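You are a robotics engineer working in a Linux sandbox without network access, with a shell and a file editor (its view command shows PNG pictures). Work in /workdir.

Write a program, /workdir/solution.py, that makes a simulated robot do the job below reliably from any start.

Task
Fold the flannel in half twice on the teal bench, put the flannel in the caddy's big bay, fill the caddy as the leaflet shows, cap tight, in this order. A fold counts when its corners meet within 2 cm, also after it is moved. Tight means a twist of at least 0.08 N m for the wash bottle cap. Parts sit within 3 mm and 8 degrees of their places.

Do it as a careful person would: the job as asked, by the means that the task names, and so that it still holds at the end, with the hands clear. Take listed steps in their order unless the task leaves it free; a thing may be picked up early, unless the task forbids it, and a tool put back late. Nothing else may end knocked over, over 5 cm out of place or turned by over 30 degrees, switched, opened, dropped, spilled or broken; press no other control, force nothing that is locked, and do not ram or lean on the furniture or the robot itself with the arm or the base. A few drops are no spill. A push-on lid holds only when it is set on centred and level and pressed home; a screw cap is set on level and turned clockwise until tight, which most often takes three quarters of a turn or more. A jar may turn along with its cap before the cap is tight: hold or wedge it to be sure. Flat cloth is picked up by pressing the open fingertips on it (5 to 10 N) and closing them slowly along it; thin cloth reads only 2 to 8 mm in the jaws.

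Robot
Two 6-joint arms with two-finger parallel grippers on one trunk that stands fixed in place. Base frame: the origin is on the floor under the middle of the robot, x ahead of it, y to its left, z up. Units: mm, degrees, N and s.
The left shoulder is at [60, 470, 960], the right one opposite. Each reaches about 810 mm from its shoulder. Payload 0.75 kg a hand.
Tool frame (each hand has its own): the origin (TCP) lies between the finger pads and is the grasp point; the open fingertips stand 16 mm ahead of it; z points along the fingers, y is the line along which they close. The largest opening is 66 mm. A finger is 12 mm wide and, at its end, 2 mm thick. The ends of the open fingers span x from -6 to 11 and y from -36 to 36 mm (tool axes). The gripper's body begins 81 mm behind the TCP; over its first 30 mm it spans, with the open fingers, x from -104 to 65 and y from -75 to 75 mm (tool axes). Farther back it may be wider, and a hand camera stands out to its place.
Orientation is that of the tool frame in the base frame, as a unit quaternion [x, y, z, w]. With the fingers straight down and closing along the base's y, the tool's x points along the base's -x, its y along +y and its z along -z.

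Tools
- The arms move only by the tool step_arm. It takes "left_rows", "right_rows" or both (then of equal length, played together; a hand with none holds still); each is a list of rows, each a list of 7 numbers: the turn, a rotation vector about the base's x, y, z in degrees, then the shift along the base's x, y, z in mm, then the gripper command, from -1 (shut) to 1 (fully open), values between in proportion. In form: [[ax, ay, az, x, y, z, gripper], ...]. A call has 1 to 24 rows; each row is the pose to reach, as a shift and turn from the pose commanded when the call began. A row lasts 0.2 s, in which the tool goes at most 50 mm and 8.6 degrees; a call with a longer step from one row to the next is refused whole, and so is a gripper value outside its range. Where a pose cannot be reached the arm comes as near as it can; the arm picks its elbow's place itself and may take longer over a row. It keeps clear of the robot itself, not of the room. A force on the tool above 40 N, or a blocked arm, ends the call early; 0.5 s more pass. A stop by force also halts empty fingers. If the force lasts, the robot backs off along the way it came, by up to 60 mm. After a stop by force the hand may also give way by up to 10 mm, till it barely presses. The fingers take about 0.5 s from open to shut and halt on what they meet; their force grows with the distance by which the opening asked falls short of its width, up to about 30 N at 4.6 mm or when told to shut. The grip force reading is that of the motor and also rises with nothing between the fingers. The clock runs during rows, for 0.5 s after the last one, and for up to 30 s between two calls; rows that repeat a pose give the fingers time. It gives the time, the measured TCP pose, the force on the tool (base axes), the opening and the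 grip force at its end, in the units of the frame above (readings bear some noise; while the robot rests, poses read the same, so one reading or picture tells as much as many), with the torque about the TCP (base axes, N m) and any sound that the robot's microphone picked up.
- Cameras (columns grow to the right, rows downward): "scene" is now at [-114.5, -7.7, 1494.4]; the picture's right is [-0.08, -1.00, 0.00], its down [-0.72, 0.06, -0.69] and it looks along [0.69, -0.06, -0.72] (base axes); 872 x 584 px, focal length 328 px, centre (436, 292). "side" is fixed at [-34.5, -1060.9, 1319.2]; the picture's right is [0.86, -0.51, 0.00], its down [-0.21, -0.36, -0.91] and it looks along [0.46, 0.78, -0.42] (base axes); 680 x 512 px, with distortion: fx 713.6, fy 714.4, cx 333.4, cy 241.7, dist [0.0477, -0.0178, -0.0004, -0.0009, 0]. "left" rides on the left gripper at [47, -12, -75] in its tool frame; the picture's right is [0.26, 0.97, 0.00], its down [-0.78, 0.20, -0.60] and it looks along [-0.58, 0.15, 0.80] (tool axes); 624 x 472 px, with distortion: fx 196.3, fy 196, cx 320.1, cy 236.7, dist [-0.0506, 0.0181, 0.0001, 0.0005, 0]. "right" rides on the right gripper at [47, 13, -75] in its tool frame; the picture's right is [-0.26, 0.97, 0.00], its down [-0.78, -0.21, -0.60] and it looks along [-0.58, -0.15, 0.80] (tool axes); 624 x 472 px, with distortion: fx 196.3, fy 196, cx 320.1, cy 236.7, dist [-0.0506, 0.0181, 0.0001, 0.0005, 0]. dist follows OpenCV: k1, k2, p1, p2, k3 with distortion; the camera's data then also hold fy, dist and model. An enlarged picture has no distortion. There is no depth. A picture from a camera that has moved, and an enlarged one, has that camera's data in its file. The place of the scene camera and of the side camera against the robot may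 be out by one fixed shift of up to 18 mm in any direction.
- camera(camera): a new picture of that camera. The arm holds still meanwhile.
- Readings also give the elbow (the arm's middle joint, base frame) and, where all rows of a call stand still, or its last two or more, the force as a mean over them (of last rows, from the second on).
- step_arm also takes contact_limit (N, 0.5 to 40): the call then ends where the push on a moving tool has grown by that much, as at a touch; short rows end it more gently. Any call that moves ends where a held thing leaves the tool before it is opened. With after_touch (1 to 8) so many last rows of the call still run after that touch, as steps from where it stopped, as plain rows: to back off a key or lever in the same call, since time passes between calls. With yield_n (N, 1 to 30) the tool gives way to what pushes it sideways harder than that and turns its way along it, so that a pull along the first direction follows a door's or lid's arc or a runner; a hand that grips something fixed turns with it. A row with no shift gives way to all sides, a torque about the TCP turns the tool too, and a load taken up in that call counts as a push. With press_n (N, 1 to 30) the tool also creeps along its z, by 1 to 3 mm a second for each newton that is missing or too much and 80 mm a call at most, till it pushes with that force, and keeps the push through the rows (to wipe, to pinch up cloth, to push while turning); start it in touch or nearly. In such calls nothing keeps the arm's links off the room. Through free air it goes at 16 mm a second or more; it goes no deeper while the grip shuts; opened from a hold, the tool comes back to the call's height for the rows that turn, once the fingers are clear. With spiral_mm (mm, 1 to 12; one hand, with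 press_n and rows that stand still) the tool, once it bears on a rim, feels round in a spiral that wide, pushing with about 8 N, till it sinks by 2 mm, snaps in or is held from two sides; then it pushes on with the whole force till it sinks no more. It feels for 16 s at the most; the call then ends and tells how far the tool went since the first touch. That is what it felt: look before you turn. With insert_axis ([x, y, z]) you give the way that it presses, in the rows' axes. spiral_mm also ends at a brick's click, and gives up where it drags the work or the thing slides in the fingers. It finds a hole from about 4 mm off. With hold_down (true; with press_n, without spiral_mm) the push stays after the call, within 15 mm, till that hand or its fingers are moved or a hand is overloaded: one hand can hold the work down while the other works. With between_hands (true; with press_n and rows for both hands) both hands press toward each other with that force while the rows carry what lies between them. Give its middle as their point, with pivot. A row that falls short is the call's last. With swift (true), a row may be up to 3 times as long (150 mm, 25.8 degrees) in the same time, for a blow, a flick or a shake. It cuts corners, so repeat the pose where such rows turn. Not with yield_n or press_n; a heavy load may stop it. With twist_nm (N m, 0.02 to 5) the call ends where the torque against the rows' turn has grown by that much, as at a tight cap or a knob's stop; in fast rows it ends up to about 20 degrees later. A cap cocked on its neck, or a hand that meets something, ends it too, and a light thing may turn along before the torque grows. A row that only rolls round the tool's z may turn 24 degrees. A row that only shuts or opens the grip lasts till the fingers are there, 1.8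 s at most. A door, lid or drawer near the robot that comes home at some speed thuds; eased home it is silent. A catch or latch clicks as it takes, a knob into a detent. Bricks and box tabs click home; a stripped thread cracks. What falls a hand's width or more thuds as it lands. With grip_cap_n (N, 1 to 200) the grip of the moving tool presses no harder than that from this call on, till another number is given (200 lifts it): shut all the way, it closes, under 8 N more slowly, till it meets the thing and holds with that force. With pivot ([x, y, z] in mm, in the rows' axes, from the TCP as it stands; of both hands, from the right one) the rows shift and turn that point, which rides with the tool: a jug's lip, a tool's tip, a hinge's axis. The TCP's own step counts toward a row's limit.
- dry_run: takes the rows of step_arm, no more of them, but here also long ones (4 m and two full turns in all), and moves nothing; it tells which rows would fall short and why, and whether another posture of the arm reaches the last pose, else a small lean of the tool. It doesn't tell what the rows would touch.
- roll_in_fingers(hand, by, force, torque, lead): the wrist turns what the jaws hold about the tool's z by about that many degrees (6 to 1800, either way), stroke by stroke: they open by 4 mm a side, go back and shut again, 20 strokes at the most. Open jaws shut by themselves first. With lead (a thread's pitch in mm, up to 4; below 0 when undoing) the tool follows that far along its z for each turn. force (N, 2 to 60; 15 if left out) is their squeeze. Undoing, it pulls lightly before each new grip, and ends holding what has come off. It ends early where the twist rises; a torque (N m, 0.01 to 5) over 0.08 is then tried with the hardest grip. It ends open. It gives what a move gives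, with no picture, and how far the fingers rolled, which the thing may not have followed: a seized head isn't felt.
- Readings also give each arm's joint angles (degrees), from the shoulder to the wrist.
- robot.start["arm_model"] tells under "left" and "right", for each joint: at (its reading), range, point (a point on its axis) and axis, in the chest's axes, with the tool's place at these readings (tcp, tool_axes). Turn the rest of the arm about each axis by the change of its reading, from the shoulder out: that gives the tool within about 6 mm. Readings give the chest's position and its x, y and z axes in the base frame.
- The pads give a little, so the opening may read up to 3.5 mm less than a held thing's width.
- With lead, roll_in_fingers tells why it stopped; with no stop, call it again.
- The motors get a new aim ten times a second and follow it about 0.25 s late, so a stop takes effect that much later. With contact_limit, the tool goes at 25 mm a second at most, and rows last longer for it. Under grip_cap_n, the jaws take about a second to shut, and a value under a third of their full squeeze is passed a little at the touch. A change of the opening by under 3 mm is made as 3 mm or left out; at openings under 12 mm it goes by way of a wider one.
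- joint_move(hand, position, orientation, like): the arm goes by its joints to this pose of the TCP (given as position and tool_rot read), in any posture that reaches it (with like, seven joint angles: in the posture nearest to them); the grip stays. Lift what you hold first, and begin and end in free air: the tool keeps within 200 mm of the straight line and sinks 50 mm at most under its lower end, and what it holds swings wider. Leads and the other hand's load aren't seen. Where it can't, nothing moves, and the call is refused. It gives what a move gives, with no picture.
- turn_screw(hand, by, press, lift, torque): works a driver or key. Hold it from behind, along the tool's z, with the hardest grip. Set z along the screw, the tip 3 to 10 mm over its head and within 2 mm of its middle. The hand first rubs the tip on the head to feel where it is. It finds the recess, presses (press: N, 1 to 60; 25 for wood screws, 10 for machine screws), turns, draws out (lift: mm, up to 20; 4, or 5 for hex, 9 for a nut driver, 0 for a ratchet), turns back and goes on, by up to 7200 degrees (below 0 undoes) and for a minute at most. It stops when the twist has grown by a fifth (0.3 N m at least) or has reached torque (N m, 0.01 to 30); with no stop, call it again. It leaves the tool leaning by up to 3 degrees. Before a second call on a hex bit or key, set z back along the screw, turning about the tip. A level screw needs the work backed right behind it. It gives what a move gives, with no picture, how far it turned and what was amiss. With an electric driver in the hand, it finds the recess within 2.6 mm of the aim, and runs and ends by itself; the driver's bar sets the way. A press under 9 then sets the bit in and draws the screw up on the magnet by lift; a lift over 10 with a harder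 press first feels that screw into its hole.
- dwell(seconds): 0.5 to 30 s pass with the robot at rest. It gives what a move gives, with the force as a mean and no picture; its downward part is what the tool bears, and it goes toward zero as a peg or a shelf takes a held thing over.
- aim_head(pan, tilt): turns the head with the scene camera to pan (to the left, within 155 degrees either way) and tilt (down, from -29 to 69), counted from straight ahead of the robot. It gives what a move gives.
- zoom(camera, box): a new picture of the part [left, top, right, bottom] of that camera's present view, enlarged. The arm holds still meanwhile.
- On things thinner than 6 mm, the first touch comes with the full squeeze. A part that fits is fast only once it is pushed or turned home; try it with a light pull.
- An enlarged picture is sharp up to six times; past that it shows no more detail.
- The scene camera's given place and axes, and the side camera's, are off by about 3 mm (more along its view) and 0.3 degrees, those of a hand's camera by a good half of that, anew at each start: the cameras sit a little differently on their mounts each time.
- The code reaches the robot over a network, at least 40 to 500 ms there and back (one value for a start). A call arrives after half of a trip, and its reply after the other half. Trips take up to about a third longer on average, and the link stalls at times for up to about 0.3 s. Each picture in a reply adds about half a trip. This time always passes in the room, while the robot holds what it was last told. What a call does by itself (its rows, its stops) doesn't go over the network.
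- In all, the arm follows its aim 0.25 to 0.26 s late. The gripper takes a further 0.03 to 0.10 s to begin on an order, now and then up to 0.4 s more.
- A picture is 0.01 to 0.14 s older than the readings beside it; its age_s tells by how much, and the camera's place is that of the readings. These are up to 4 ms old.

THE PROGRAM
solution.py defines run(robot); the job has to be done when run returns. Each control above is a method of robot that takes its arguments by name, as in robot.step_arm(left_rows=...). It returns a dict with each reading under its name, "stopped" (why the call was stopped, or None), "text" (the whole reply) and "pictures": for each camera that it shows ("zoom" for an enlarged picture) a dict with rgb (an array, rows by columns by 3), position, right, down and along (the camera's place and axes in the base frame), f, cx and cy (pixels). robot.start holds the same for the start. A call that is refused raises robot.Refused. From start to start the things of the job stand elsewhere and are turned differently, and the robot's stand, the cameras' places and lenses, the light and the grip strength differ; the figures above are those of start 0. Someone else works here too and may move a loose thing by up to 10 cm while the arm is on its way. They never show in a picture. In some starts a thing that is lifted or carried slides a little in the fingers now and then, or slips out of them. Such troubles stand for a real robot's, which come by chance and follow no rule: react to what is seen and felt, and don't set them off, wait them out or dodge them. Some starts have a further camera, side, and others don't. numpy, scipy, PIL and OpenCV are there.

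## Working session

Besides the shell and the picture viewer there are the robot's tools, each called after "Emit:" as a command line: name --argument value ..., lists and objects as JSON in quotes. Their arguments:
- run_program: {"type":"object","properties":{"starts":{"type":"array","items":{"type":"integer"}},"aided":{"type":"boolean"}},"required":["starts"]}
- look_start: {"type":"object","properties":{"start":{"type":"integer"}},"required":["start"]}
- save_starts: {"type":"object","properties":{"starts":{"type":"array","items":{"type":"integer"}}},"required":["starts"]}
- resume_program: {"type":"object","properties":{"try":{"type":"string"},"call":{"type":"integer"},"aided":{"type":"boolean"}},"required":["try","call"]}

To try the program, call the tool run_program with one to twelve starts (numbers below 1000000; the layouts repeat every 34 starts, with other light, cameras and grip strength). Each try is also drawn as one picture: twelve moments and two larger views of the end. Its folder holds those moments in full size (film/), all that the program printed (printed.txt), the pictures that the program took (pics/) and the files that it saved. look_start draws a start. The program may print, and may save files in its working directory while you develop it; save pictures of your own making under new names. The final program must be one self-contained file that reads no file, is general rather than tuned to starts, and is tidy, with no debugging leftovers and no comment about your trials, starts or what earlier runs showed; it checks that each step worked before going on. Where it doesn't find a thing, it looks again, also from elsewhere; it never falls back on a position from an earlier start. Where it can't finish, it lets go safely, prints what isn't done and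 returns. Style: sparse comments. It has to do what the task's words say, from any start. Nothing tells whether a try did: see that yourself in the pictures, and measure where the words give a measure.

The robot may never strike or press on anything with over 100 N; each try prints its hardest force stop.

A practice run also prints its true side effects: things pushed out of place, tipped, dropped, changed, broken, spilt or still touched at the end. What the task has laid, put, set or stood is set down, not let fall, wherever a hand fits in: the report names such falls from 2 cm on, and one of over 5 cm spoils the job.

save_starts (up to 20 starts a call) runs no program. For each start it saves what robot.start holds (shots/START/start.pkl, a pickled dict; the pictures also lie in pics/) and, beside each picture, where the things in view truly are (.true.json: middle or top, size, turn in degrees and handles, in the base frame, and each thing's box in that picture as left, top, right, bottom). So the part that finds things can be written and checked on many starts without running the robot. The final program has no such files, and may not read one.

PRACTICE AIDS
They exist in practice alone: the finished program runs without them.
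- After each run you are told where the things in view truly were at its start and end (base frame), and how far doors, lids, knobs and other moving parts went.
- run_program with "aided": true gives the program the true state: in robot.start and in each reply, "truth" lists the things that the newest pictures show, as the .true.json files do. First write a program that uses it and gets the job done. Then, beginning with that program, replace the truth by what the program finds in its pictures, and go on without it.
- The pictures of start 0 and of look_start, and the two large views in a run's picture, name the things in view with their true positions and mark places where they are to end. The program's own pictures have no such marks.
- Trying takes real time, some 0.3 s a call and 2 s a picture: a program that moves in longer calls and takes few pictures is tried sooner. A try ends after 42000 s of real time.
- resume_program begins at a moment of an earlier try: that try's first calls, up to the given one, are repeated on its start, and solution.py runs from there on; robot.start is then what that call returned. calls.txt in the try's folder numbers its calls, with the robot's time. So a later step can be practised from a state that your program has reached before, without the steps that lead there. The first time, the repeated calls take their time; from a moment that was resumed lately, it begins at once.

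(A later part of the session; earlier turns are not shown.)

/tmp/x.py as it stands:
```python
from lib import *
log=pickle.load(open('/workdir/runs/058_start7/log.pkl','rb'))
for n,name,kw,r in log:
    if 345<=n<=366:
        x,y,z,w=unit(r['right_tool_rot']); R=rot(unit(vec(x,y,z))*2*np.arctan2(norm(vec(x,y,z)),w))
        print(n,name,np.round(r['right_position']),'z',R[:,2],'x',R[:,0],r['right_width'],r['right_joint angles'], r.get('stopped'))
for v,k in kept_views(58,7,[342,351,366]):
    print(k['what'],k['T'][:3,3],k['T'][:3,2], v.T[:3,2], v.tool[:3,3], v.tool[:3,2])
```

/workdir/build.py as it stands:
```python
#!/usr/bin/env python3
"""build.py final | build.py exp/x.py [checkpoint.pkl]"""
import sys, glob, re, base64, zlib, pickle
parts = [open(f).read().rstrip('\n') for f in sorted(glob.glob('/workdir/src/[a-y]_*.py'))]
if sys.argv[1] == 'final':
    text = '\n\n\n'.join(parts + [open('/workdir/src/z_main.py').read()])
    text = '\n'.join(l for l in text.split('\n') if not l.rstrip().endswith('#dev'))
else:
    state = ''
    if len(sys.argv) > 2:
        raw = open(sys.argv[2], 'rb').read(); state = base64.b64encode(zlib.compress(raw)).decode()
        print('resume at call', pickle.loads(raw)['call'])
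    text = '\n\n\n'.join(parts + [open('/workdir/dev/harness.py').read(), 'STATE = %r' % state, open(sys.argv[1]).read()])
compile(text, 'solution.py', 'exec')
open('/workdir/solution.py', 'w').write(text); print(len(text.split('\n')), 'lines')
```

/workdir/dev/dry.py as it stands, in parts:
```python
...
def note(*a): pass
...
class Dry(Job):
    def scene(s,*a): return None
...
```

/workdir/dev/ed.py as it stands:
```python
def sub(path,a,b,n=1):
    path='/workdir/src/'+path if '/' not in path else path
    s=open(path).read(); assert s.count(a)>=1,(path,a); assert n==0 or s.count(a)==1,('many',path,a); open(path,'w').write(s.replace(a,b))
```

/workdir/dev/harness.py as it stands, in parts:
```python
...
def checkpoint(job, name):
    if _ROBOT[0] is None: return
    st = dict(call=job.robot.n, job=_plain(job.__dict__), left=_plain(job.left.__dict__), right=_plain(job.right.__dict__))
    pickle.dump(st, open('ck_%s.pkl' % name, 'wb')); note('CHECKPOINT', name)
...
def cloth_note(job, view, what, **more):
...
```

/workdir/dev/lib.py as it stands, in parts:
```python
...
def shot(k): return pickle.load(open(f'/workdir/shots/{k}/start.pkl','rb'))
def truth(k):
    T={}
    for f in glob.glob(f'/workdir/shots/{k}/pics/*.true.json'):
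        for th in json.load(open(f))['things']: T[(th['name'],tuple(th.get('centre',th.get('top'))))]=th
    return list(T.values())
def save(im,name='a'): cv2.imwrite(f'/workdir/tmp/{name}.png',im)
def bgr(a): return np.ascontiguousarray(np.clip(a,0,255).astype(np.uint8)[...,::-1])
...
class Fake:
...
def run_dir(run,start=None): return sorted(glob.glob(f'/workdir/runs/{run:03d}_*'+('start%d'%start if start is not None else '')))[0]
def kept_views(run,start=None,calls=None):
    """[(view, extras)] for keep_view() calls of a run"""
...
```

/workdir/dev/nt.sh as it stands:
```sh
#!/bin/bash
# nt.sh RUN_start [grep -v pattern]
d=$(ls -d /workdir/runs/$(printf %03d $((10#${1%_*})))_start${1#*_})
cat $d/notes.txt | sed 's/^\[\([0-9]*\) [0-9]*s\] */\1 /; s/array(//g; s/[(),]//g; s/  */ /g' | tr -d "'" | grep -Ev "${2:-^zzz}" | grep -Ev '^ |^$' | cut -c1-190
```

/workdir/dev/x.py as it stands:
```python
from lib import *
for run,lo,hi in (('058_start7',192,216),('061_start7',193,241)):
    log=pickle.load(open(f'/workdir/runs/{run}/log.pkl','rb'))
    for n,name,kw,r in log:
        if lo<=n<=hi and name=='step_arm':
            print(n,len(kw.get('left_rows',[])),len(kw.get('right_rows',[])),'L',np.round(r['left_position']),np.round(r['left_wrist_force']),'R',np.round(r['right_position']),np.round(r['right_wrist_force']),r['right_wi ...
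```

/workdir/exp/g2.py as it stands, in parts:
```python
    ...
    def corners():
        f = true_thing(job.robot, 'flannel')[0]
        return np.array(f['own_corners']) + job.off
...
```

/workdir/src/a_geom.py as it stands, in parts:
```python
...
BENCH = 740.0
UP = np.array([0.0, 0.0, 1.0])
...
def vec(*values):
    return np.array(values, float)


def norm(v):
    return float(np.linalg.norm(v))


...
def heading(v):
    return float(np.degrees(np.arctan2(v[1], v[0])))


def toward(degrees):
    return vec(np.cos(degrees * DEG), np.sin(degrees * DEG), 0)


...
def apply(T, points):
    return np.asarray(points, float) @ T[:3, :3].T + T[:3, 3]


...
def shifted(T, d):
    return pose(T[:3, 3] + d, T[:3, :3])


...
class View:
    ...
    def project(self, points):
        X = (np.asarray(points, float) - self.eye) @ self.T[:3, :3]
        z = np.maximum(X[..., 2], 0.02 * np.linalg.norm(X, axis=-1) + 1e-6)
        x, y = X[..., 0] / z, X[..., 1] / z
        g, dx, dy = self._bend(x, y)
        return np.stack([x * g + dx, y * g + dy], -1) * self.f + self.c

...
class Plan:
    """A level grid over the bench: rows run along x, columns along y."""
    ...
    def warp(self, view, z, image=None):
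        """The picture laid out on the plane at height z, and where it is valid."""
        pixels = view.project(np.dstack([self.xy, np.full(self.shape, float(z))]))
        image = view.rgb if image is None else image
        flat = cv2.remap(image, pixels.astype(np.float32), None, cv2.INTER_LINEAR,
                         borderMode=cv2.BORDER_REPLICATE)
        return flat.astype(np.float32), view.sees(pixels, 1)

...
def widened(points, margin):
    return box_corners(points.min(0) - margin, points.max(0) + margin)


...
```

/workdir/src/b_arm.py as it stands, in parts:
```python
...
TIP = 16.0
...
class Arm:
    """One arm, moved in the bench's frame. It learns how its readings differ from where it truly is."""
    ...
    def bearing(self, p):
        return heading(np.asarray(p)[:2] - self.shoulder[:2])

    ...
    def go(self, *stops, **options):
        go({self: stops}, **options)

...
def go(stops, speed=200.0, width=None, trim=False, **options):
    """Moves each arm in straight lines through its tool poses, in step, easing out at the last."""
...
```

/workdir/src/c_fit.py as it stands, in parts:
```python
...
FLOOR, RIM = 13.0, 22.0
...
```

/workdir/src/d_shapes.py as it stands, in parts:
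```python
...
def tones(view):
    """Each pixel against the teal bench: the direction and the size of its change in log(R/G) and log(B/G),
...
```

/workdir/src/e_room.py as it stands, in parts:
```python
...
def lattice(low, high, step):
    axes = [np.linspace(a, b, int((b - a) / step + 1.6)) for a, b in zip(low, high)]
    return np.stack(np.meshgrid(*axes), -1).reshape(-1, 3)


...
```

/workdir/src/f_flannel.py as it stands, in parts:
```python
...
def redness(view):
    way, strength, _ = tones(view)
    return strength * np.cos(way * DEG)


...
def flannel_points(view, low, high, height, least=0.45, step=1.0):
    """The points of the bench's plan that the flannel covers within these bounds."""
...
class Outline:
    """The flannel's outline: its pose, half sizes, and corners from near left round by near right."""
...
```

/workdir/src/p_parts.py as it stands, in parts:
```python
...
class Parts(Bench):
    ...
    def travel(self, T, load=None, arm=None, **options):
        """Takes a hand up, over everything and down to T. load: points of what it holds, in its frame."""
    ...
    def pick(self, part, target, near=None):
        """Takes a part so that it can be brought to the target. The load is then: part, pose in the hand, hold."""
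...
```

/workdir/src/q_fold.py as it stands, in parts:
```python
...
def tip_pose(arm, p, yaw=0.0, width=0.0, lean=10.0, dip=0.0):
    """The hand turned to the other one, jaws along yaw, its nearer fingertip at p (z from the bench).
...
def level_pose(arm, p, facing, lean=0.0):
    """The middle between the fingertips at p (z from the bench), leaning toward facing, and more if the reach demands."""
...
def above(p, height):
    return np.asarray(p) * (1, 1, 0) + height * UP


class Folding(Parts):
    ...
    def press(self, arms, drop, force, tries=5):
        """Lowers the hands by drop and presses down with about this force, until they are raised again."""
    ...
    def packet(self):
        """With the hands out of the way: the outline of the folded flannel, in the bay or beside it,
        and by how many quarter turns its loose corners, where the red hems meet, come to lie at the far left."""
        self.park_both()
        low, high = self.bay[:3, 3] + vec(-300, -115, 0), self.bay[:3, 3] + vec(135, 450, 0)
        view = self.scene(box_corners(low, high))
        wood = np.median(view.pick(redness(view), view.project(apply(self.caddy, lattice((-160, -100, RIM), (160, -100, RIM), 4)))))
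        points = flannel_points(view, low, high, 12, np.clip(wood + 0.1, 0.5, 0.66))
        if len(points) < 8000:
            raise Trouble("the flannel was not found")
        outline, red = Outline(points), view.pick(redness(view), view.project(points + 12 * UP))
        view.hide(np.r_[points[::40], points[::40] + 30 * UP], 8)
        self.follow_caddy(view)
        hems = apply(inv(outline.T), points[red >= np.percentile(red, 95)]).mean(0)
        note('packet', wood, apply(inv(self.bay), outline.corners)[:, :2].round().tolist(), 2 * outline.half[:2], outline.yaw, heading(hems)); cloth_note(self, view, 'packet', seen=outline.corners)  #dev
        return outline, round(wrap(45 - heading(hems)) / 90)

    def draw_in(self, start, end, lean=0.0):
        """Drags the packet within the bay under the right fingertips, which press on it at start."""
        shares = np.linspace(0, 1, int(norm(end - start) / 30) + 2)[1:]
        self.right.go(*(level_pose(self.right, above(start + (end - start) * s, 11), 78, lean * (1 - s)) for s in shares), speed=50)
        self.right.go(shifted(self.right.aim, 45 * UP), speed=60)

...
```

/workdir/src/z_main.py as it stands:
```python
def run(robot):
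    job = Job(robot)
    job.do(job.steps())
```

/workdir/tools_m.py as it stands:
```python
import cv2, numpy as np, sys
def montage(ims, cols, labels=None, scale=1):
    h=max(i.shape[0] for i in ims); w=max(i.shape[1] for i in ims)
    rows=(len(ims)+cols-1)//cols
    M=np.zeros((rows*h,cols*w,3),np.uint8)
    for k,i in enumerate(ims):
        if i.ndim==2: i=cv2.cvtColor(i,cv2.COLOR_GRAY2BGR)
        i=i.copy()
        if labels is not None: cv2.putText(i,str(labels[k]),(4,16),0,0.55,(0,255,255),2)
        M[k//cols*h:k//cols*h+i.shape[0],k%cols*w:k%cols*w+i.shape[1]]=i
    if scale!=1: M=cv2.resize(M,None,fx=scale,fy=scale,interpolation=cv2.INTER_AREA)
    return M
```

```bash
cd /workdir/dev; cat dry.py | head -70; cat > dips.py <<'E'
from lib import *
for k in range(34):
    s=shot(k); r=Fake(); r.start=s
    L,R=Arm(r,'left'),Arm(r,'right')
    T=truth(k); f=[t for t in T if t['name']=='flannel'][0]; c=[t for t in T if t['name']=='record care caddy'][0]['centre']
    A,D,C,B=P=np.array(f['own_corners']); yaw=heading(B-A+C-D)
    def dip(arm,p):
        inward=toward(yaw-90*np.sign(arm.shoulder[1]))
        X=tip_pose(arm,above(p+26*inward-5.5*toward(yaw),1),yaw,width=36,dip=1)
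        return np.degrees(np.arcsin(abs(X[2,1]))), np.degrees(np.arccos(-X[2,2]))
    gap_=min(D[1],C[1])-c[1]-103
    print(k,c[:2],'yaw %3.0f'%yaw,A[:2],D[:2],'r %.0f'%norm((D-R.shoulder)[:2]),'dipR',np.round(dip(R,D)),'dipL',np.round(dip(L,A)),'gap %.0f'%gap_,'towed',np.round(dip(R,D-vec(0,gap_-18,0))))
E
python3 dips.py
```

```text
# kinematic dry run of the cloth phase for each layout: least clearances by step
from lib import *
import inspect
from scipy.spatial import cKDTree
def note(*a): pass
REC=[]
def body(w): return np.r_[hand_points(w),lattice((-116,-22,-138),(-62,22,-94),11),lattice((-30,-35,-200),(30,35,-100),15),lattice((-19,-76,-100),(19,76,-73),12)]
_cmd=Arm.commands
def commands(self,path,trim=False):
    self.path=list(path); return _cmd(self,path,False)
Arm.commands=commands
def play(moves,**o):
    st=inspect.stack(0)[::-1]; st=[f for f in st if 'src/' in f.filename]; names=[f.function for f in st]; line=[f.lineno for f in st if f.filename.endswith('q_fold.py') and f.function not in ('move','press','hover','gather')][-1:]
    step='/'.join(n for n in names if n in ('first_fold','turn','second_fold','stow','tow','slide','pinch','fold','pat','cross_wall','draw_in','centre','park','let_be','travel'))+str(line)
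    n=len(next(iter(moves.values()))[0])
    for k in range(n):
        for a in moves:
            if len(getattr(a,'path',[]))==n: a.now=a.path[k]
            a.grip=float(np.broadcast_to(moves[a][1],n)[k])
        REC.append((step,[(a.now,a.width) for a in job.hands]))
    for a in moves: a.q=a.goal; a.read=a._chain(a.q)[0]; a.path=[]
import lib; lib.play=play; lib.note=note; lib.tip_height=lambda a:0
Arm.width=property(lambda a:max(3,33*(a.grip+1)))
Arm.value=lambda a,n: vec(0,0,20) if 'force' in n else np.array(a.reply[f"{a.side}_{n}"],float)
Arm.sync=lambda a:None
def rect(T,a,b):
    return Outline(apply(T,lattice((-a,-b,0),(a,b,0),3)))
class Pat:
    corners=SQUARE*HALF; middles=np.array([[0,HALF,0],[0,-HALF,0]])
    def find(s,view,guess,*a): return guess,1.0
    def patch(s,*a): return s.corners
class Dry(Job):
    def scene(s,*a): return None
    def corner(s,arm,guess,ahead,inward,layers,inset=14):
        return None if inspect.stack(0)[1].function=='left_behind' else guess
    def parked(s):
        for a in s.hands: s.park(a)
    def flannel(s,h): s.parked(); return None,s.state
    def packet(s): s.parked(); return s.state,s.quarters
    def tow(s,arm,spot,shift,h): Job.tow(s,arm,spot,shift,h); s.state=Outline(s.state.points+shift)
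    def slide(s,o,end,spots): Job.slide(s,o,end,spots); s.state=rect(end,*o.half[:2]); s.quarters=0
    def fold(s,o,layers,*a):
        Job.fold(s,o,layers,*a); _,far,edge=s.lane
        s.state=rect(flat_pose(far-75,edge+o.half[1]-3),75,o.half[1]); s.quarters=1
    def cross_wall(s,o): Job.cross_wall(s,o); s.state=rect(s.bay@pose((0,20,0)),75,80)
    def centre(s,o): Job.centre(s,o); s.state=rect(s.bay,75,75)
seen=set()
for k in (map(int,sys.argv[1:]) if sys.argv[1:] else range(34)):
    tr={t['name']:t for t in truth(k)}; c=tr['record care caddy']['centre']; key=(round(c[0]/10),round(c[1]/10))
    if key in seen and not sys.argv[1:]: continue
    seen.add(key)
    f=Fake(); f.start=shot(k); job=Dry(f); job.caddy=flat_pose(c[0],c[1]); job.area=job.caddy[:3,3]; job.pattern=Pat()
    job.leaflet=spot_leaflet(View(f.start["pictures"]["scene"]),job.caddy)
    for a in job.hands: a.rest(); a.now=a.aim
    P=np.array(tr['flannel']['own_corners'],float); o=Outline(P); job.state=rect(o.T,156,154)
    REC.clear(); job.first_fold(); job.second_fold(); job.stow()
    solids=caddy_solids(job.caddy); slab=Solid(flat_pose(-115,0),300,700,-100,95)
    res={}
    for step,hands in REC:
        if 'park' in step or os.environ.get('ONLY','') not in step: continue
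        pts=[apply(T,body(w)) for T,w in hands]; up=[apply(T,body(w)[body(w)[:,2]<-55]) for T,w in hands]
        d=dict(hh=cKDTree(pts[0]).query(pts[1],distance_upper_bound=60)[0].min() if norm(hands[0][0][:3,3]-hands[1][0][:3,3])<260 else 99)
        for s,p,u,(T,w),a in zip('LR',pts,up,hands,job.hands):
            d[s+'caddy']=min(x.distance(p).min() for x in solids) if T[2,3]<BENCH+120 else 99
            d[s+'leaf']=Solid(job.leaflet@pose((90,0,0)),90,214,0,310).distance(p).min(); d[s+'slab']=slab.distance(p).min(); d[s+'low']=u[:,2].min()-BENCH; d[s+'reach']=8-a.stretch(T)
        for n,v in d.items(): res.setdefault(step,{})[n]=min(res.get(step,{}).get(n,99),v)
    print(k,c[:2])
    for step,d in res.items():
        bad={n:round(v) for n,v in d.items() if v<(16 if 'low' in n else 7.5 if 'reach' in n else 9)}
        if bad: print('    ',step,bad)
0 [435.0, -70.0] yaw  19 [231. 368.] [333.  84.] r 618 dipR [ 1. 23.] dipL [ 1. 10.] gap 51 towed [ 1. 11.]
1 [435.0, -20.0] yaw  -2 [309. 461.] [306. 159.] r 676 dipR [ 5. 35.] dipL [ 1. 10.] gap 67 towed [ 1. 22.]
2 [435.0, -120.0] yaw   7 [301. 303.] [347.   6.] r 556 dipR [ 1. 10.] dipL [ 1. 10.] gap 23 towed [ 1. 10.]
3 [485.0, -70.0] yaw -10 [360. 440.] [314. 141.] r 662 dipR [ 1. 30.] dipL [ 1. 10.] gap 56 towed [ 1. 20.]
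4 [485.0, -70.0] yaw  -8 [383. 433.] [345. 134.] r 668 dipR [ 1. 33.] dipL [ 1. 10.] gap 56 towed [ 1. 22.]
5 [535.0, -170.0] yaw  11 [325. 294.] [388.  -1.] r 572 dipR [ 1. 10.] dipL [ 1. 10.] gap 66 towed [ 1. 10.]
6 [485.0, -70.0] yaw   5 [321. 427.] [351. 127.] r 664 dipR [ 4. 35.] dipL [ 1. 10.] gap 94 towed [ 1. 13.]
7 [385.0, -70.0] yaw  -1 [246. 423.] [245. 121.] r 619 dipR [ 1. 18.] dipL [ 1. 10.] gap 82 towed [ 1. 10.]
8 [485.0, -170.0] yaw  15 [279. 246.] [364. -44.] r 523 dipR [ 1. 10.] dipL [ 1. 10.] gap 23 towed [ 1. 10.]
9 [435.0, -120.0] yaw  -4 [327. 381.] [310.  80.] r 604 dipR [ 1. 14.] dipL [ 1. 10.] gap 74 towed [ 1. 10.]
10 [435.0, -120.0] yaw  -7 [281. 398.] [250.  98.] r 599 dipR [ 1. 12.] dipL [ 1. 10.] gap 77 towed [ 1. 10.]
11 [485.0, -70.0] yaw  -9 [358. 441.] [315. 143.] r 664 dipR [ 1. 31.] dipL [ 1. 10.] gap 60 towed [ 1. 19.]
12 [435.0, -20.0] yaw   7 [228. 450.] [269. 151.] r 655 dipR [ 1. 31.] dipL [ 1. 10.] gap 68 towed [ 1. 16.]
13 [385.0, -70.0] yaw  10 [224. 346.] [281.  50.] r 565 dipR [ 1. 10.] dipL [ 1. 10.] gap 17 towed [ 1. 10.]
14 [435.0, -170.0] yaw  23 [253. 264.] [375. -12.] r 556 dipR [ 1. 10.] dipL [ 1. 10.] gap 55 towed [ 1. 10.]
15 [435.0, -20.0] yaw   0 [254. 497.] [261. 195.] r 695 dipR [50. 58.] dipL [ 1. 10.] gap 112 towed [ 1. 14.]
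16 [485.0, -170.0] yaw -10 [378. 339.] [333.  40.] r 578 dipR [ 1. 10.] dipL [ 1. 10.] gap 55 towed [ 1. 10.]
17 [435.0, -120.0] yaw  -5 [316. 427.] [298. 126.] r 642 dipR [ 1. 25.] dipL [ 1. 10.] gap 118 towed [ 1. 10.]
18 [435.0, -120.0] yaw  -4 [274. 366.] [258.  65.] r 571 dipR [ 1. 10.] dipL [ 1. 10.] gap 59 towed [ 1. 10.]
19 [435.0, -120.0] yaw  13 [233. 310.] [306.  17.] r 546 dipR [ 1. 10.] dipL [ 1. 10.] gap 34 towed [ 1. 10.]
20 [485.0, -70.0] yaw  -2 [349. 423.] [344. 121.] r 656 dipR [ 1. 31.] dipL [ 1. 10.] gap 76 towed [ 1. 14.]
21 [435.0, -20.0] yaw  11 [260. 433.] [321. 137.] r 661 dipR [ 4. 35.] dipL [ 1. 10.] gap 54 towed [ 1. 24.]
22 [435.0, -20.0] yaw   9 [275. 479.] [329. 183.] r 706 dipR [33. 47.] dipL [ 1. 10.] gap 100 towed [ 1. 25.]
23 [435.0, -120.0] yaw   6 [289. 303.] [327.   4.] r 544 dipR [ 1. 10.] dipL [ 1. 10.] gap 21 towed [ 1. 10.]
24 [385.0, -70.0] yaw  17 [210. 385.] [301.  98.] r 617 dipR [ 1. 21.] dipL [ 1. 10.] gap 65 towed [ 1. 10.]
25 [485.0, -170.0] yaw  -8 [385. 338.] [351.  38.] r 586 dipR [ 1. 10.] dipL [ 1. 10.] gap 64 towed [ 1. 10.]
26 [435.0, -20.0] yaw  -1 [334. 488.] [333. 186.] r 711 dipR [50. 58.] dipL [ 1. 10.] gap 97 towed [ 1. 25.]
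27 [485.0, -120.0] yaw   8 [309. 382.] [356.  84.] r 628 dipR [ 1. 24.] dipL [ 1. 10.] gap 101 towed [ 1. 10.]
28 [485.0, -170.0] yaw   7 [315. 249.] [357. -50.] r 515 dipR [ 1. 10.] dipL [ 1. 10.] gap 17 towed [ 1. 10.]
29 [485.0, -70.0] yaw -18 [400. 491.] [312. 202.] r 718 dipR [50. 58.] dipL [ 1. 10.] gap 74 towed [ 1. 30.]
30 [435.0, -120.0] yaw  14 [252. 368.] [329.  76.] r 609 dipR [ 1. 18.] dipL [ 1. 10.] gap 93 towed [ 1. 10.]
31 [435.0, -120.0] yaw   5 [295. 353.] [330.  53.] r 589 dipR [ 1. 10.] dipL [ 1. 10.] gap 70 towed [ 1. 10.]
32 [435.0, -120.0] yaw  20 [242. 321.] [350.  39.] r 586 dipR [ 1. 10.] dipL [ 1. 10.] gap 56 towed [ 1. 10.]
33 [435.0, -20.0] yaw   0 [298. 426.] [304. 124.] r 642 dipR [ 1. 26.] dipL [ 1. 10.] gap 41 towed [ 1. 19.]
```

```bash
cd /workdir; cp -r src tmp/src_ctx12; cat src/m_bench.py | sed -n 1,109p
```

```text
# ---------------------------------------------------------------- getting to know the bench

class Bench:
    """The two arms and the scene camera, brought into one frame by way of the caddy."""

    def __init__(self, robot):
        self.robot = robot
        self.hands = self.left, self.right = Arm(robot, "left"), Arm(robot, "right")
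        self.scene_fix = np.eye(4)
        self.caddy = self.area = self.leaflet = None

    def scene(self, around=None):
        """A scene picture, enlarged about these points if any are given."""
        if around is None:
            view = self.wide = View(self.robot.camera(camera="scene")["pictures"]["scene"])
        else:
            self.wide.T = self.scene_fix @ self.wide.told
            view = View(self.robot.zoom(camera="scene", box=self.wide.box_about(around))["pictures"]["zoom"])
        view.T = self.scene_fix @ view.told
        return view

    def rise(self, arm, height):
        if arm.aim[2, 3] < BENCH + height - 10:
            arm.go(arm.raised(arm.aim, height))
        arm.sync()

    def park(self, arm):
        side = np.sign(arm.shoulder[1])
        target = hand_pose(arm.shoulder + vec(270, -20 * side, 80), 0)
        self.rise(arm, 170)
        if norm(gap(target, arm.T)[:3]) > 40:
            arm.swing(target)

    def park_both(self):
        for arm in self.hands:
            self.park(arm)

    def find_caddy(self):
        """Finds the caddy with the scene camera; the first sight of it fixes that camera's place."""
        self.park_both()
        for pan, tilt in ((-4, 49), (-4, 58), (-25, 49), (20, 49), (-4, 40)):
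            first = self.caddy is None
            doubt = vec(12, 12, 11, 0.35 * DEG, 0.35 * DEG, 2 * DEG) if first else vec(8, 8, 1, 0.2 * DEG, 0.2 * DEG, 2 * DEG)
            self.robot.aim_head(pan=pan, tilt=tilt)
            score, rough = spot_caddy(self.scene())
            if score < 0.25:
                continue
            fit = fit_caddy(self.scene(apply(rough, OUTLINE * 1.12)), rough, np.diag(doubt ** 2))
            note('survey', score, fit.share, fit.count, fit.T[:3, 3], rotvec_of(fit.T[:3, :3]) / DEG)  #dev
            if fit.share > (0.55 if first else 0.4):
                self.caddy = flat_pose(*fit.T[:2, 3], heading(fit.T[:3, 0]))
                if first:
                    self.scene_fix, self.area = self.caddy @ inv(fit.T), self.caddy[:3, 3].copy()
                    self.wide.T = self.scene_fix @ self.wide.told
                if self.leaflet is None:
                    self.leaflet = spot_leaflet(self.wide, self.caddy)
                if self.leaflet is not None:
                    return
        raise Trouble("the caddy and its leaflet were not found")

    def follow_caddy(self, view):
        """Brings the caddy's place up to date from a scene view, or else looks for it anew."""
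        fit = fit_caddy(view, self.caddy, np.diag(vec(4, 4, 1, 0.2 * DEG, 0.2 * DEG, 1.5 * DEG) ** 2))
        note('follow', fit.share, fit.count, gap(fit.T, self.caddy) / vec(1, 1, 1, DEG, DEG, DEG))  #dev
        if fit.share < 0.55:
            return self.find_caddy()
        self.caddy = flat_pose(*fit.T[:2, 3], heading(fit.T[:3, 0]))

    def sight(self, arm, view):
        """Corrects an arm's model, and the view, by the caddy in its picture."""
        M = lever(self.caddy[:3, 3] - view.eye)
        fit = fit_caddy(view, self.caddy, M @ arm.camera_cov() @ M.T)
        camera = self.caddy @ inv(fit.T) @ view.T
        note('sight', arm.side, fit.share, fit.count, gap(camera, view.T) / vec(1, 1, 1, DEG, DEG, DEG))  #dev
        if fit.share < 0.55 or fit.count < 120:
            return False
        M = lever(view.eye - self.caddy[:3, 3])
        arm.learn(camera, M @ np.linalg.inv(fit.info + 1e-6 * np.eye(6)) @ M.T)
        view.T = camera
        return True

    def calibrate(self, arm):
        middle = apply(self.caddy, (-30, 0, 0))
        way, far = arm.bearing(middle), norm((middle - arm.shoulder)[:2])
        good = 0
        for swing, back, height, turn, lean in ((0, 140, 190, 0, 0), (16, 170, 140, 25, 0), (-16, 60, 140, -25, 20),
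                                                (0, 230, 130, 0, 25), (8, 40, 150, 45, -8), (-8, 120, 220, -10, 0)):
            p = arm.shoulder + toward(way + swing) * min(far - back, 540 + 2 * lean)
            p[2] = BENCH + height
            facing = heading(middle - p)
            arm.swing(hand_pose(p, way + np.clip(wrap(facing - way) + turn, -70, 70), lean, way + swing))
            view = arm.look()
            arm.find_fingers(view)
            good += self.sight(arm, view)
            if good == 5:
                break
        return good >= 3

    def get_ready(self):
        self.find_caddy()
        for arm in self.hands:
            for _ in range(3):
                if self.calibrate(arm):
                    break
                self.find_caddy()
            else:
                raise Trouble(f"the {arm.side} hand could not make out the caddy")
            self.park(arm)
        checkpoint(self, 'cal')  #dev
```

```bash
cd /workdir; cat > exp/w2.py <<'E'
def snap(job, what='look'):
    cloth_note(job, job.scene(widened(apply(job.bay, [(0, 100, 0)]), 130)), what)

def experiment(self):
    left, right = self.hands
    start, end = apply(self.bay, (self.dev_x, 80, 0)), apply(self.bay, (12, -58, 0))
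    right.go(level_pose(right, above(start - vec(0, 34, 0), 45), 78, 37), speed=50)
    right.go(level_pose(right, above(start - vec(0, 34, 0), 34), 78, 37), speed=50, trim=True)
    right.go(level_pose(right, above(start, 14), 78, 37), speed=30)
    self.press([right], 3, 7, 3)
    left.go(shifted(left.aim, 50 * UP), speed=60)
    self.draw_in(start, end, 37)
    outline, _ = self.packet()
    checkpoint(self, 'in')
    corner = outline.corners[3]
    note('corner', corner)
    for dx, dy in ((-5, -5), (-5, -18), (-10, -12)):
        p = corner + vec(dx, dy, 0)
        def at(back, height): return level_pose(right, above(p - back * toward(45), height), right.bearing(p), 25)
        if dy == -5: self.travel(at(12, 55), arm=right, width=0)
        right.go(at(12, 34), speed=60)
        right.go(at(4, 24), speed=50, trim=True)
        right.go(at(0, 16), speed=50, trim=True)
        self.press([right], 7, 6, 2)
        note('tip', apply(right.T, (4, 0, TIP)) - above(corner, BENCH)); snap(self)
        right.go(at(10, 40), speed=60); snap(self)
E
./build.py exp/w2.py runs/075_start7/ck_draped.pkl
```

```text
resume at call 205
2259 lines
```

Emit:
resume_program --try "075_start7" --call 205 --aided true

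```text
start 7: the program ran to its end; ended at 414 s after 37 calls; force stops 0; side effects: none; picture: runs/080_start7/film.png
truly, at the start (base frame, mm): flannel middle [402.0, 266.0, 741.0], its own corners [[246.0, 423.0, 741.0], [245.0, 121.0, 741.0], [549.0, 115.0, 741.0], [549.0, 417.0, 743.0]], 100% lying open; teal bench top [520.0, 80.0, 740.0], turned -90.0 degrees; caddy's big bay top [451.0, -70.0, 748.0], turned -90.0 degrees; velvet record brush middle [242.0, -269.0, 758.0], turned -115.0 degrees; record wash bottle middle [383.0, -223.0, 780.0], turned -107.0 degrees; record weight middle [517.0, -308.0, 758.0], turned -141.0 degrees; spindle adapter middle [575.0, -392.0, 749.0], turned -51.0 degrees; spindle adapter middle [320.0, -273.0, 749.0], turned -163.0 degrees; stylus brush middle [401.0, -404.0, 760.0], turned 43.0 degrees; wash bottle cap middle [670.0, -215.0, 749.0], turned -3.0 degrees; brush stand middle [495.0, -235.0, 749.0], turned 180.0 degrees; record care caddy middle [385.0, -70.0, 761.0], turned -90.0 degrees
truly, at the end (base frame, mm): flannel middle [456.0, -81.0, 753.0], its own corners [[527.0, -6.0, 751.0], [523.0, 2.0, 759.0], [526.0, -13.0, 761.0], [522.0, -16.0, 749.0]], 27% lying open; teal bench top [520.0, 80.0, 740.0], turned -90.0 degrees; caddy's big bay top [456.0, -68.0, 748.0], turned -90.0 degrees; velvet record brush middle [242.0, -269.0, 758.0], turned -115.0 degrees; record wash bottle middle [383.0, -223.0, 780.0], turned -107.0 degrees; record weight middle [517.0, -308.0, 758.0], turned -141.0 degrees; spindle adapter middle [575.0, -392.0, 749.0], turned -51.0 degrees; spindle adapter middle [320.0, -273.0, 749.0], turned -163.0 degrees; stylus brush middle [401.0, -404.0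, 760.0], turned 43.0 degrees; wash bottle cap middle [670.0, -215.0, 749.0], turned -3.0 degrees; record care caddy middle [389.0, -68.0, 761.0], turned -90.0 degrees; leaflet middle [698.0, 66.0, 873.0], turned -88.0 degrees; brush stand middle [495.0, -235.0, 749.0], turned 180.0 degrees
```

```bash
cd /workdir/dev; python3 corners.py 080_7; ./nt.sh 080_7 'settle' | cut -c1-150
```

```text
== 080_7
219 packet    A[ 4 10 2]       D[ 1 18 10]      C[ 4 3 12]       zB 9 max 21 (2d 18)
225 look      A[ 5 10 2]       D[ 2 18 10]      C[ 4 3 12]       zB 9 max 21 (2d 18)
227 look      A[ 5 10 2]       D[ 2 18 10]      C[ 4 3 12]       zB 9 max 21 (2d 18)
232 look      A[ 4 10 2]       D[ 2 18 10]      C[ 4 3 12]       zB 9 max 21 (2d 18)
234 look      A[ 5 10 2]       D[ 2 18 10]      C[ 4 3 12]       zB 9 max 21 (2d 18)
240 look      A[ 5 10 2]       D[ 2 18 10]      C[ 4 3 12]       zB 9 max 21 (2d 18)
242 look      A[ 5 10 2]       D[ 2 18 10]      C[ 4 3 12]       zB 9 max 21 (2d 18)
209 press [right 9.9 push 7.0 f 3.4 [-5.5 -5.5]]
210 press [right 9.4 push 10.6 f 3.9 [-4.7 -2.5]]
211 press [right 9.1 push 13.7 f 5.4 [-3.7 -5.7]]
219 follow 0.90 801 [-0.19 -0.68 0.06 -0.01 0.01 -0.19]
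219 packet 0.49703172 [[-80.0 47.0] [-67.0 -81.0] [87.0 -89.0] [99.0 52.0]] [181. 160.] -0.38 67.43
219 TRUE packet [[526 -10 11] [523 -2 19] [526 -17 21] [522 -20 9]] top 29.00 AB 11 DC 15 max 21
219 CHECKPOINT in
219 corner [552.7 -20.92 740. ]
224 press [right 20.0 push 6.0 f 6.8 [-7.3 -7.4]]
224 tip [-3.09 -1.74 22.67]
225 TRUE look [[525 -11 11] [521 -3 19] [524 -18 21] [520 -21 9]] top 29.00 AB 11 DC 15 max 21
227 TRUE look [[525 -11 11] [521 -3 19] [524 -18 21] [520 -21 9]] top 29.00 AB 11 DC 15 max 21
231 press [right 18.2 push 6.0 f 8.1 [-11.1 -10.8]]
231 tip [ -4.84 -15.38 20.77]
232 TRUE look [[524 -11 11] [521 -3 19] [524 -18 21] [520 -21 9]] top 29.00 AB 11 DC 15 max 21
234 TRUE look [[525 -11 11] [521 -3 19] [524 -18 21] [520 -21 9]] top 29.00 AB 11 DC 15 max 21
238 press [right 5.2 push 6.0 f 2.4 [-8.9 -8.2]]
239 press [right 5.2 push 9.6 f 3.8 [-5.4 -6. ]]
239 tip [-11.36 -12.52 7.69]
240 TRUE look [[525 -11 11] [521 -3 19] [524 -18 21] [520 -21 9]] top 29.00 AB 11 DC 15 max 21
242 TRUE look [[525 -11 11] [521 -3 19] [524 -18 21] [520 -21 9]] top 29.00 AB 11 DC 15 max 21
242 END wall 97.81 cpu 1.59
```

```bash
cd /workdir/dev; cat > red.py <<'E'
from lib import *
ims=[];names=[]
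for r,s,c in [(80,7,219),(58,5,253),(54,22,199),(66,13,211)]:
    for v,k in kept_views(r,s,[c]):
        t=[t for t in k['truth'] if t['name']=='record care caddy'][0]['centre']; m=vec(t[0]+66,t[1],BENCH)
        plan=Plan(m-(115,115,0),m+(115,115,0),0.7)
        way,strength,light=tones(v)
        f=lambda a: plan.warp(v,BENCH+12,a.astype(np.float32))[0][::-1,::-1]
        rgb=np.stack([f(v.rgb[...,i]) for i in range(3)],-1)
        ims+= [bgr(rgb), cv2.applyColorMap(np.clip((f(redness(v))-.4)/.5*255,0,255).astype(np.uint8),cv2.COLORMAP_JET), cv2.applyColorMap(np.clip((f(way)+40)/50*255,0,255).astype(np.uint8),cv2.COLORMAP_JET)]
        names+=['%d_%d'%(r,s),'red .4-.9','way -40..10']
save(montage(ims,6,names,0.85))
E
python3 red.py; grep -n "def tones" -A22 ../src/*.py | cut -d- -f3- | head -30
```

```text
../src/d_shapes.py:63:def tones(view):
    """Each pixel against the teal bench: the direction and the size of its change in log(R/G) and log(B/G),
    and its change in log(G)."""
    if not hasattr(view, "tones"):
        level = np.log(cv2.GaussianBlur(view.rgb.astype(np.float32), (0, 0), 0.7) + 12)
        t = np.dstack([level[..., 0] - level[..., 1], level[..., 2] - level[..., 1], level[..., 1]])
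        some, teal = t[::4, ::4].reshape(-1, 3), vec(-0.22, -0.07, 4.9)
        bench = some[(np.abs(some - teal) < (0.15, 0.12, 0.5)).all(1)]
        t -= (np.median(bench, 0) if len(bench) > len(some) / 12 else teal).astype(np.float32)
        view.tones = np.degrees(np.arctan2(t[..., 1], t[..., 0])), np.hypot(t[..., 0], t[..., 1]), t[..., 2]
    return view.tones


def coloured(view, colour):
    like = (~view.hidden).astype(np.float32)
    for value, (low, high), edge in zip(tones(view), colour, (6, 0.06, 0.2)):
        like *= np.clip(np.minimum(value - low, high - value) / edge + 0.5, 0, 1)
    return like


def closed(mask, radius):
    pad = int(radius) + 2
    grown = cv2.distanceTransform(np.pad(~mask, pad, constant_values=True).astype(np.uint8), cv2.DIST_L2, 5) <= radiusTraceback (most recent call last):
  File "/workdir/dev/red.py", line 5, in <module>
    t=[t for t in k['truth'] if t['name']=='record care caddy'][0]['centre']; m=vec(t[0]+66,t[1],BENCH)
      ~~~~~~~~~~~~~~~~~~~~~~~~~~~~~~~~~~~~~~~~~~~~~~~~~~~~~~~~~^^^
IndexError: list index out of range
```

View /workdir/tmp/a.png

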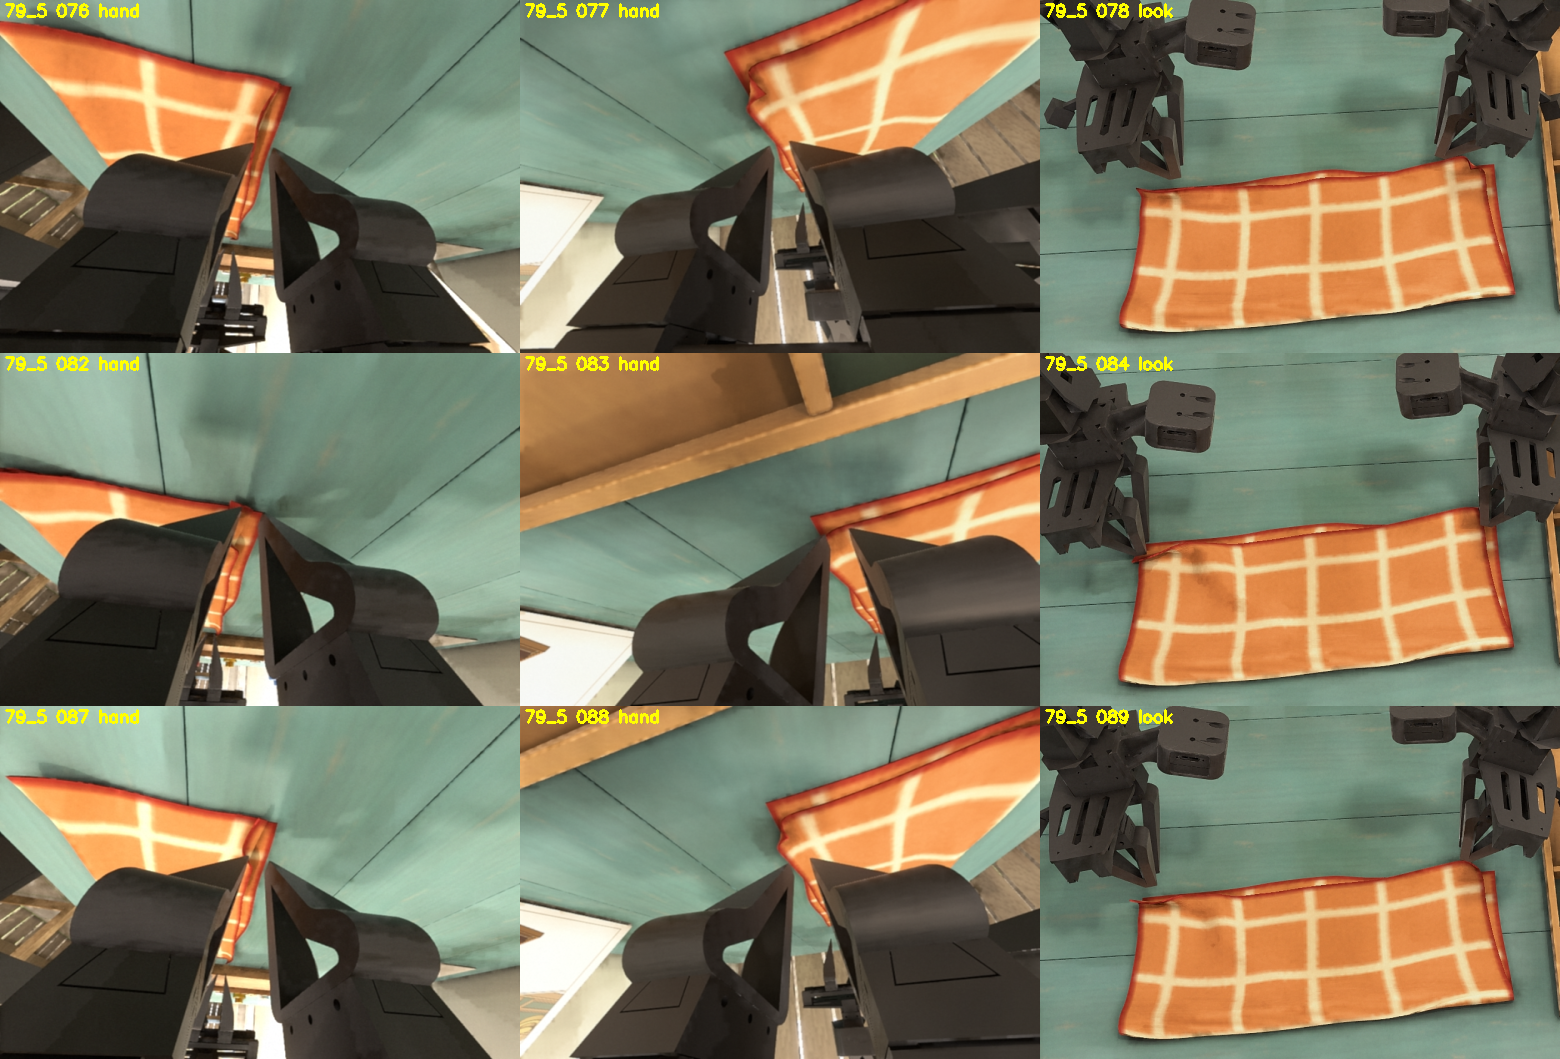

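```bash
cd /workdir/dev; sed -i "s/t=\[t for t in k\['truth'\] if t\['name'\]=='record care caddy'\]\[0\]\['centre'\]/t=[t for t in truth(s) if t['name']=='record care caddy'][0]['centre']/" red.py; python3 red.py && echo ok
```

```text
ok
```

View /workdir/tmp/a.png

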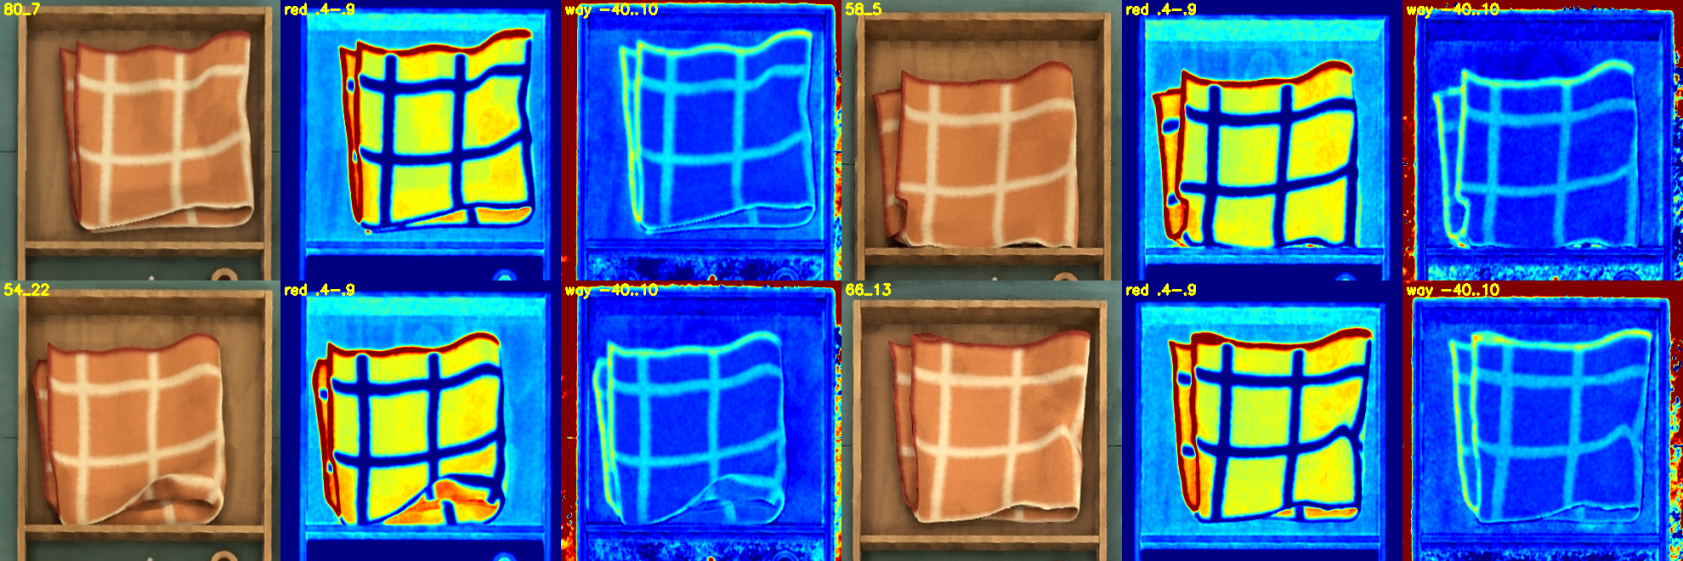

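```bash
cd /workdir/dev; python3 - <<'E'
from ed import sub
sub('q_fold.py','''        wood = np.median(view.pick(redness(view), view.project(apply(self.caddy, lattice((-160, -100, RIM), (160, -100, RIM), 4)))))
        points = flannel_points(view, low, high, 12, np.clip(wood + 0.1, 0.5, 0.66))''','''        rim = apply(self.caddy, lattice((-160, -114, RIM), (-40, -86, RIM), 2))
        wood = np.percentile(view.pick(redness(view), view.project(rim)), 86)
        points = flannel_points(view, low, high, 12, np.clip(1.28 * wood, 0.5, 0.68))''')
E
cat > red2.py <<'E'
from lib import *
for r,s in [(80,7),(58,5),(54,22),(66,13),(54,6),(58,13),(66,5),(54,5)]:
    vs=[(v,k) for v,k in kept_views(r,s) if k.get('what')=='packet']
    for v,k in vs[-1:]:
        t=[t for t in truth(s) if t['name']=='record care caddy'][0]['centre']; ck=pickle.load(open(sorted(glob.glob(run_dir(r,s)+'/ck_*.pkl'))[0],'rb'))['job']['caddy']
        red=redness(v); pk=lambda P: v.pick(red,v.project(apply(ck,P)))
        w0=np.median(pk(lattice((-160,-100,RIM),(160,-100,RIM),4))); w=np.percentile(pk(lattice((-160,-114,RIM),(-40,-86,RIM),2)),86)
        wall=np.percentile(pk(lattice((159,-90,9),(159,90,20),2)),98)
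        m=apply(ck,(66,0,0)); pts=flannel_points(v,m+vec(-300,-115,0),m+vec(135,450,0),12,np.clip(1.28*w,.5,.68)); o=Outline(pts)
        f=v.pick(red,v.project(pts+12*UP))
        print(r,s,'rim %.2f band %.2f thr %.2f wall %.2f flannel'%(w0,w,1.28*w,wall),np.percentile(f,[35,50,70]),2*o.half[:2],len(pts))
E
python3 red2.py
cd ..; python3 - <<'E'
s=open('exp/w2.py').read()
a=s.index("    start, end"); b=s.index("    outline, _")
open('exp/w3.py','w').write((s[:a]+s[b:]).replace("    checkpoint(self, 'in')\n",""))
E
./build.py exp/w3.py runs/080_start7/ck_in.pkl
```

```text
resume at call 219
2252 linesTraceback (most recent call last):
  File "/workdir/dev/red2.py", line 9, in <module>
    m=apply(ck,(66,0,0)); pts=flannel_points(v,m+vec(-300,-115,0),m+vec(135,450,0),12,np.clip(1.28*w,.5,.68)); o=Outline(pts)
                                                                                                                 ~~~~~~~^^^^^
  File "/workdir/src/f_flannel.py", line 36, in __init__
    self.points, self.half = points, np.ptp(local, axis=0) / 2
                                     ~~~~~~^^^^^^^^^^^^^^^
    return _methods._ptp(a, axis=axis, out=out, **kwargs)
           ~~~~~~~~~~~~~^^^^^^^^^^^^^^^^^^^^^^^^^^^^^^^^^
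    umr_maximum(a, axis, None, out, keepdims),
    ~~~~~~~~~~~^^^^^^^^^^^^^^^^^^^^^^^^^^^^^^
ValueError: zero-size array to reduction operation maximum which has no identity
```

Emit:
resume_program --try "080_start7" --call 219 --aided true

```text
start 7: the program ran to its end; ended at 416 s after 26 calls; force stops 0; side effects: none; picture: runs/081_start7/film.png
truly, at the start (base frame, mm): flannel middle [402.0, 266.0, 741.0], its own corners [[246.0, 423.0, 741.0], [245.0, 121.0, 741.0], [549.0, 115.0, 741.0], [549.0, 417.0, 743.0]], 100% lying open; teal bench top [520.0, 80.0, 740.0], turned -90.0 degrees; caddy's big bay top [451.0, -70.0, 748.0], turned -90.0 degrees; velvet record brush middle [242.0, -269.0, 758.0], turned -115.0 degrees; record wash bottle middle [383.0, -223.0, 780.0], turned -107.0 degrees; record weight middle [517.0, -308.0, 758.0], turned -141.0 degrees; spindle adapter middle [575.0, -392.0, 749.0], turned -51.0 degrees; spindle adapter middle [320.0, -273.0, 749.0], turned -163.0 degrees; stylus brush middle [401.0, -404.0, 760.0], turned 43.0 degrees; wash bottle cap middle [670.0, -215.0, 749.0], turned -3.0 degrees; brush stand middle [495.0, -235.0, 749.0], turned 180.0 degrees; record care caddy middle [385.0, -70.0, 761.0], turned -90.0 degrees
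truly, at the end (base frame, mm): flannel middle [452.0, -84.0, 753.0], its own corners [[525.0, -10.0, 751.0], [520.0, -1.0, 757.0], [523.0, -16.0, 759.0], [520.0, -20.0, 749.0]], 27% lying open; teal bench top [520.0, 80.0, 740.0], turned -90.0 degrees; caddy's big bay top [451.0, -71.0, 748.0], turned -90.0 degrees; velvet record brush middle [242.0, -269.0, 758.0], turned -115.0 degrees; record wash bottle middle [383.0, -223.0, 780.0], turned -107.0 degrees; record weight middle [517.0, -308.0, 758.0], turned -141.0 degrees; spindle adapter middle [575.0, -392.0, 749.0], turned -51.0 degrees; spindle adapter middle [320.0, -273.0, 749.0], turned -163.0 degrees; stylus brush middle [401.0, -404.0, 760.0], turned 43.0 degrees; wash bottle cap middle [670.0, -215.0, 749.0], turned -3.0 degrees; record care caddy middle [385.0, -71.0, 761.0], turned -90.0 degrees; leaflet middle [698.0, 66.0, 873.0], turned -88.0 degrees; brush stand middle [495.0, -235.0, 749.0], turned 180.0 degrees
```

```bash
cd /workdir/dev; python3 corners.py 081_7; ./nt.sh 081_7 'settle|TRUE look' | cut -c1-150
```

```text
== 081_7
220 packet    A[ 4 10 2]       D[ 1 18 10]      C[ 4 3 12]       zB 9 max 21 (2d 18)
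227 look      A[ 4 10 0]       D[ 0 19 1]       C[ 2 2 3]        zB 8 max 19 (2d 19)
229 look      A[ 5 10 2]       D[ 1 19 8]       C[ 3 4 11]       zB 9 max 21 (2d 19)
235 look      A[ 5 10 0]       D[ 0 19 2]       C[ 2 4 2]        zB 8 max 19 (2d 19)
237 look      A[ 5 10 2]       D[ 1 19 8]       C[ 3 3 11]       zB 9 max 21 (2d 19)
243 look      A[ 5 10 0]       D[ 1 19 1]       C[ 3 4 3]        zB 8 max 19 (2d 19)
245 look      A[ 5 10 2]       D[ 0 19 8]       C[ 3 4 10]       zB 9 max 21 (2d 19)
220 follow 0.91 824 [-0.04 -0.04 0.1 -0.02 0.02 -0.01]
220 packet 0.4890241 [[-79.0 47.0] [-62.0 -87.0] [89.0 -86.0] [74.0 70.0]] [159.85 160.53] 5.39 57.39
220 TRUE packet [[526 -10 11] [523 -2 19] [526 -17 21] [522 -20 9]] top 29.00 AB 11 DC 15 max 21
220 corner [527.52 -2.82 740. ]
225 press [right 7.7 push 6.0 f 3.0 [2.2 0.5]]
226 press [right 7.3 push 9.0 f 6.2 [-1.9 -4.1]]
226 tip [-4.68 -5.72 9.86]
233 press [right 9.3 push 6.0 f 2.7 [-1.6 -0.3]]
234 press [right 9.0 push 9.3 f 5.0 [0.4 2.3]]
234 tip [ -6. -15.45 11.57]
241 press [right 9.0 push 6.0 f 4.6 [-7.7 -7.5]]
242 press [right 9.1 push 7.4 f 4.1 [-3.4 -3.7]]
242 tip [-11.17 -10.87 11.6 ]
245 END wall 49.73 cpu 1.49
```

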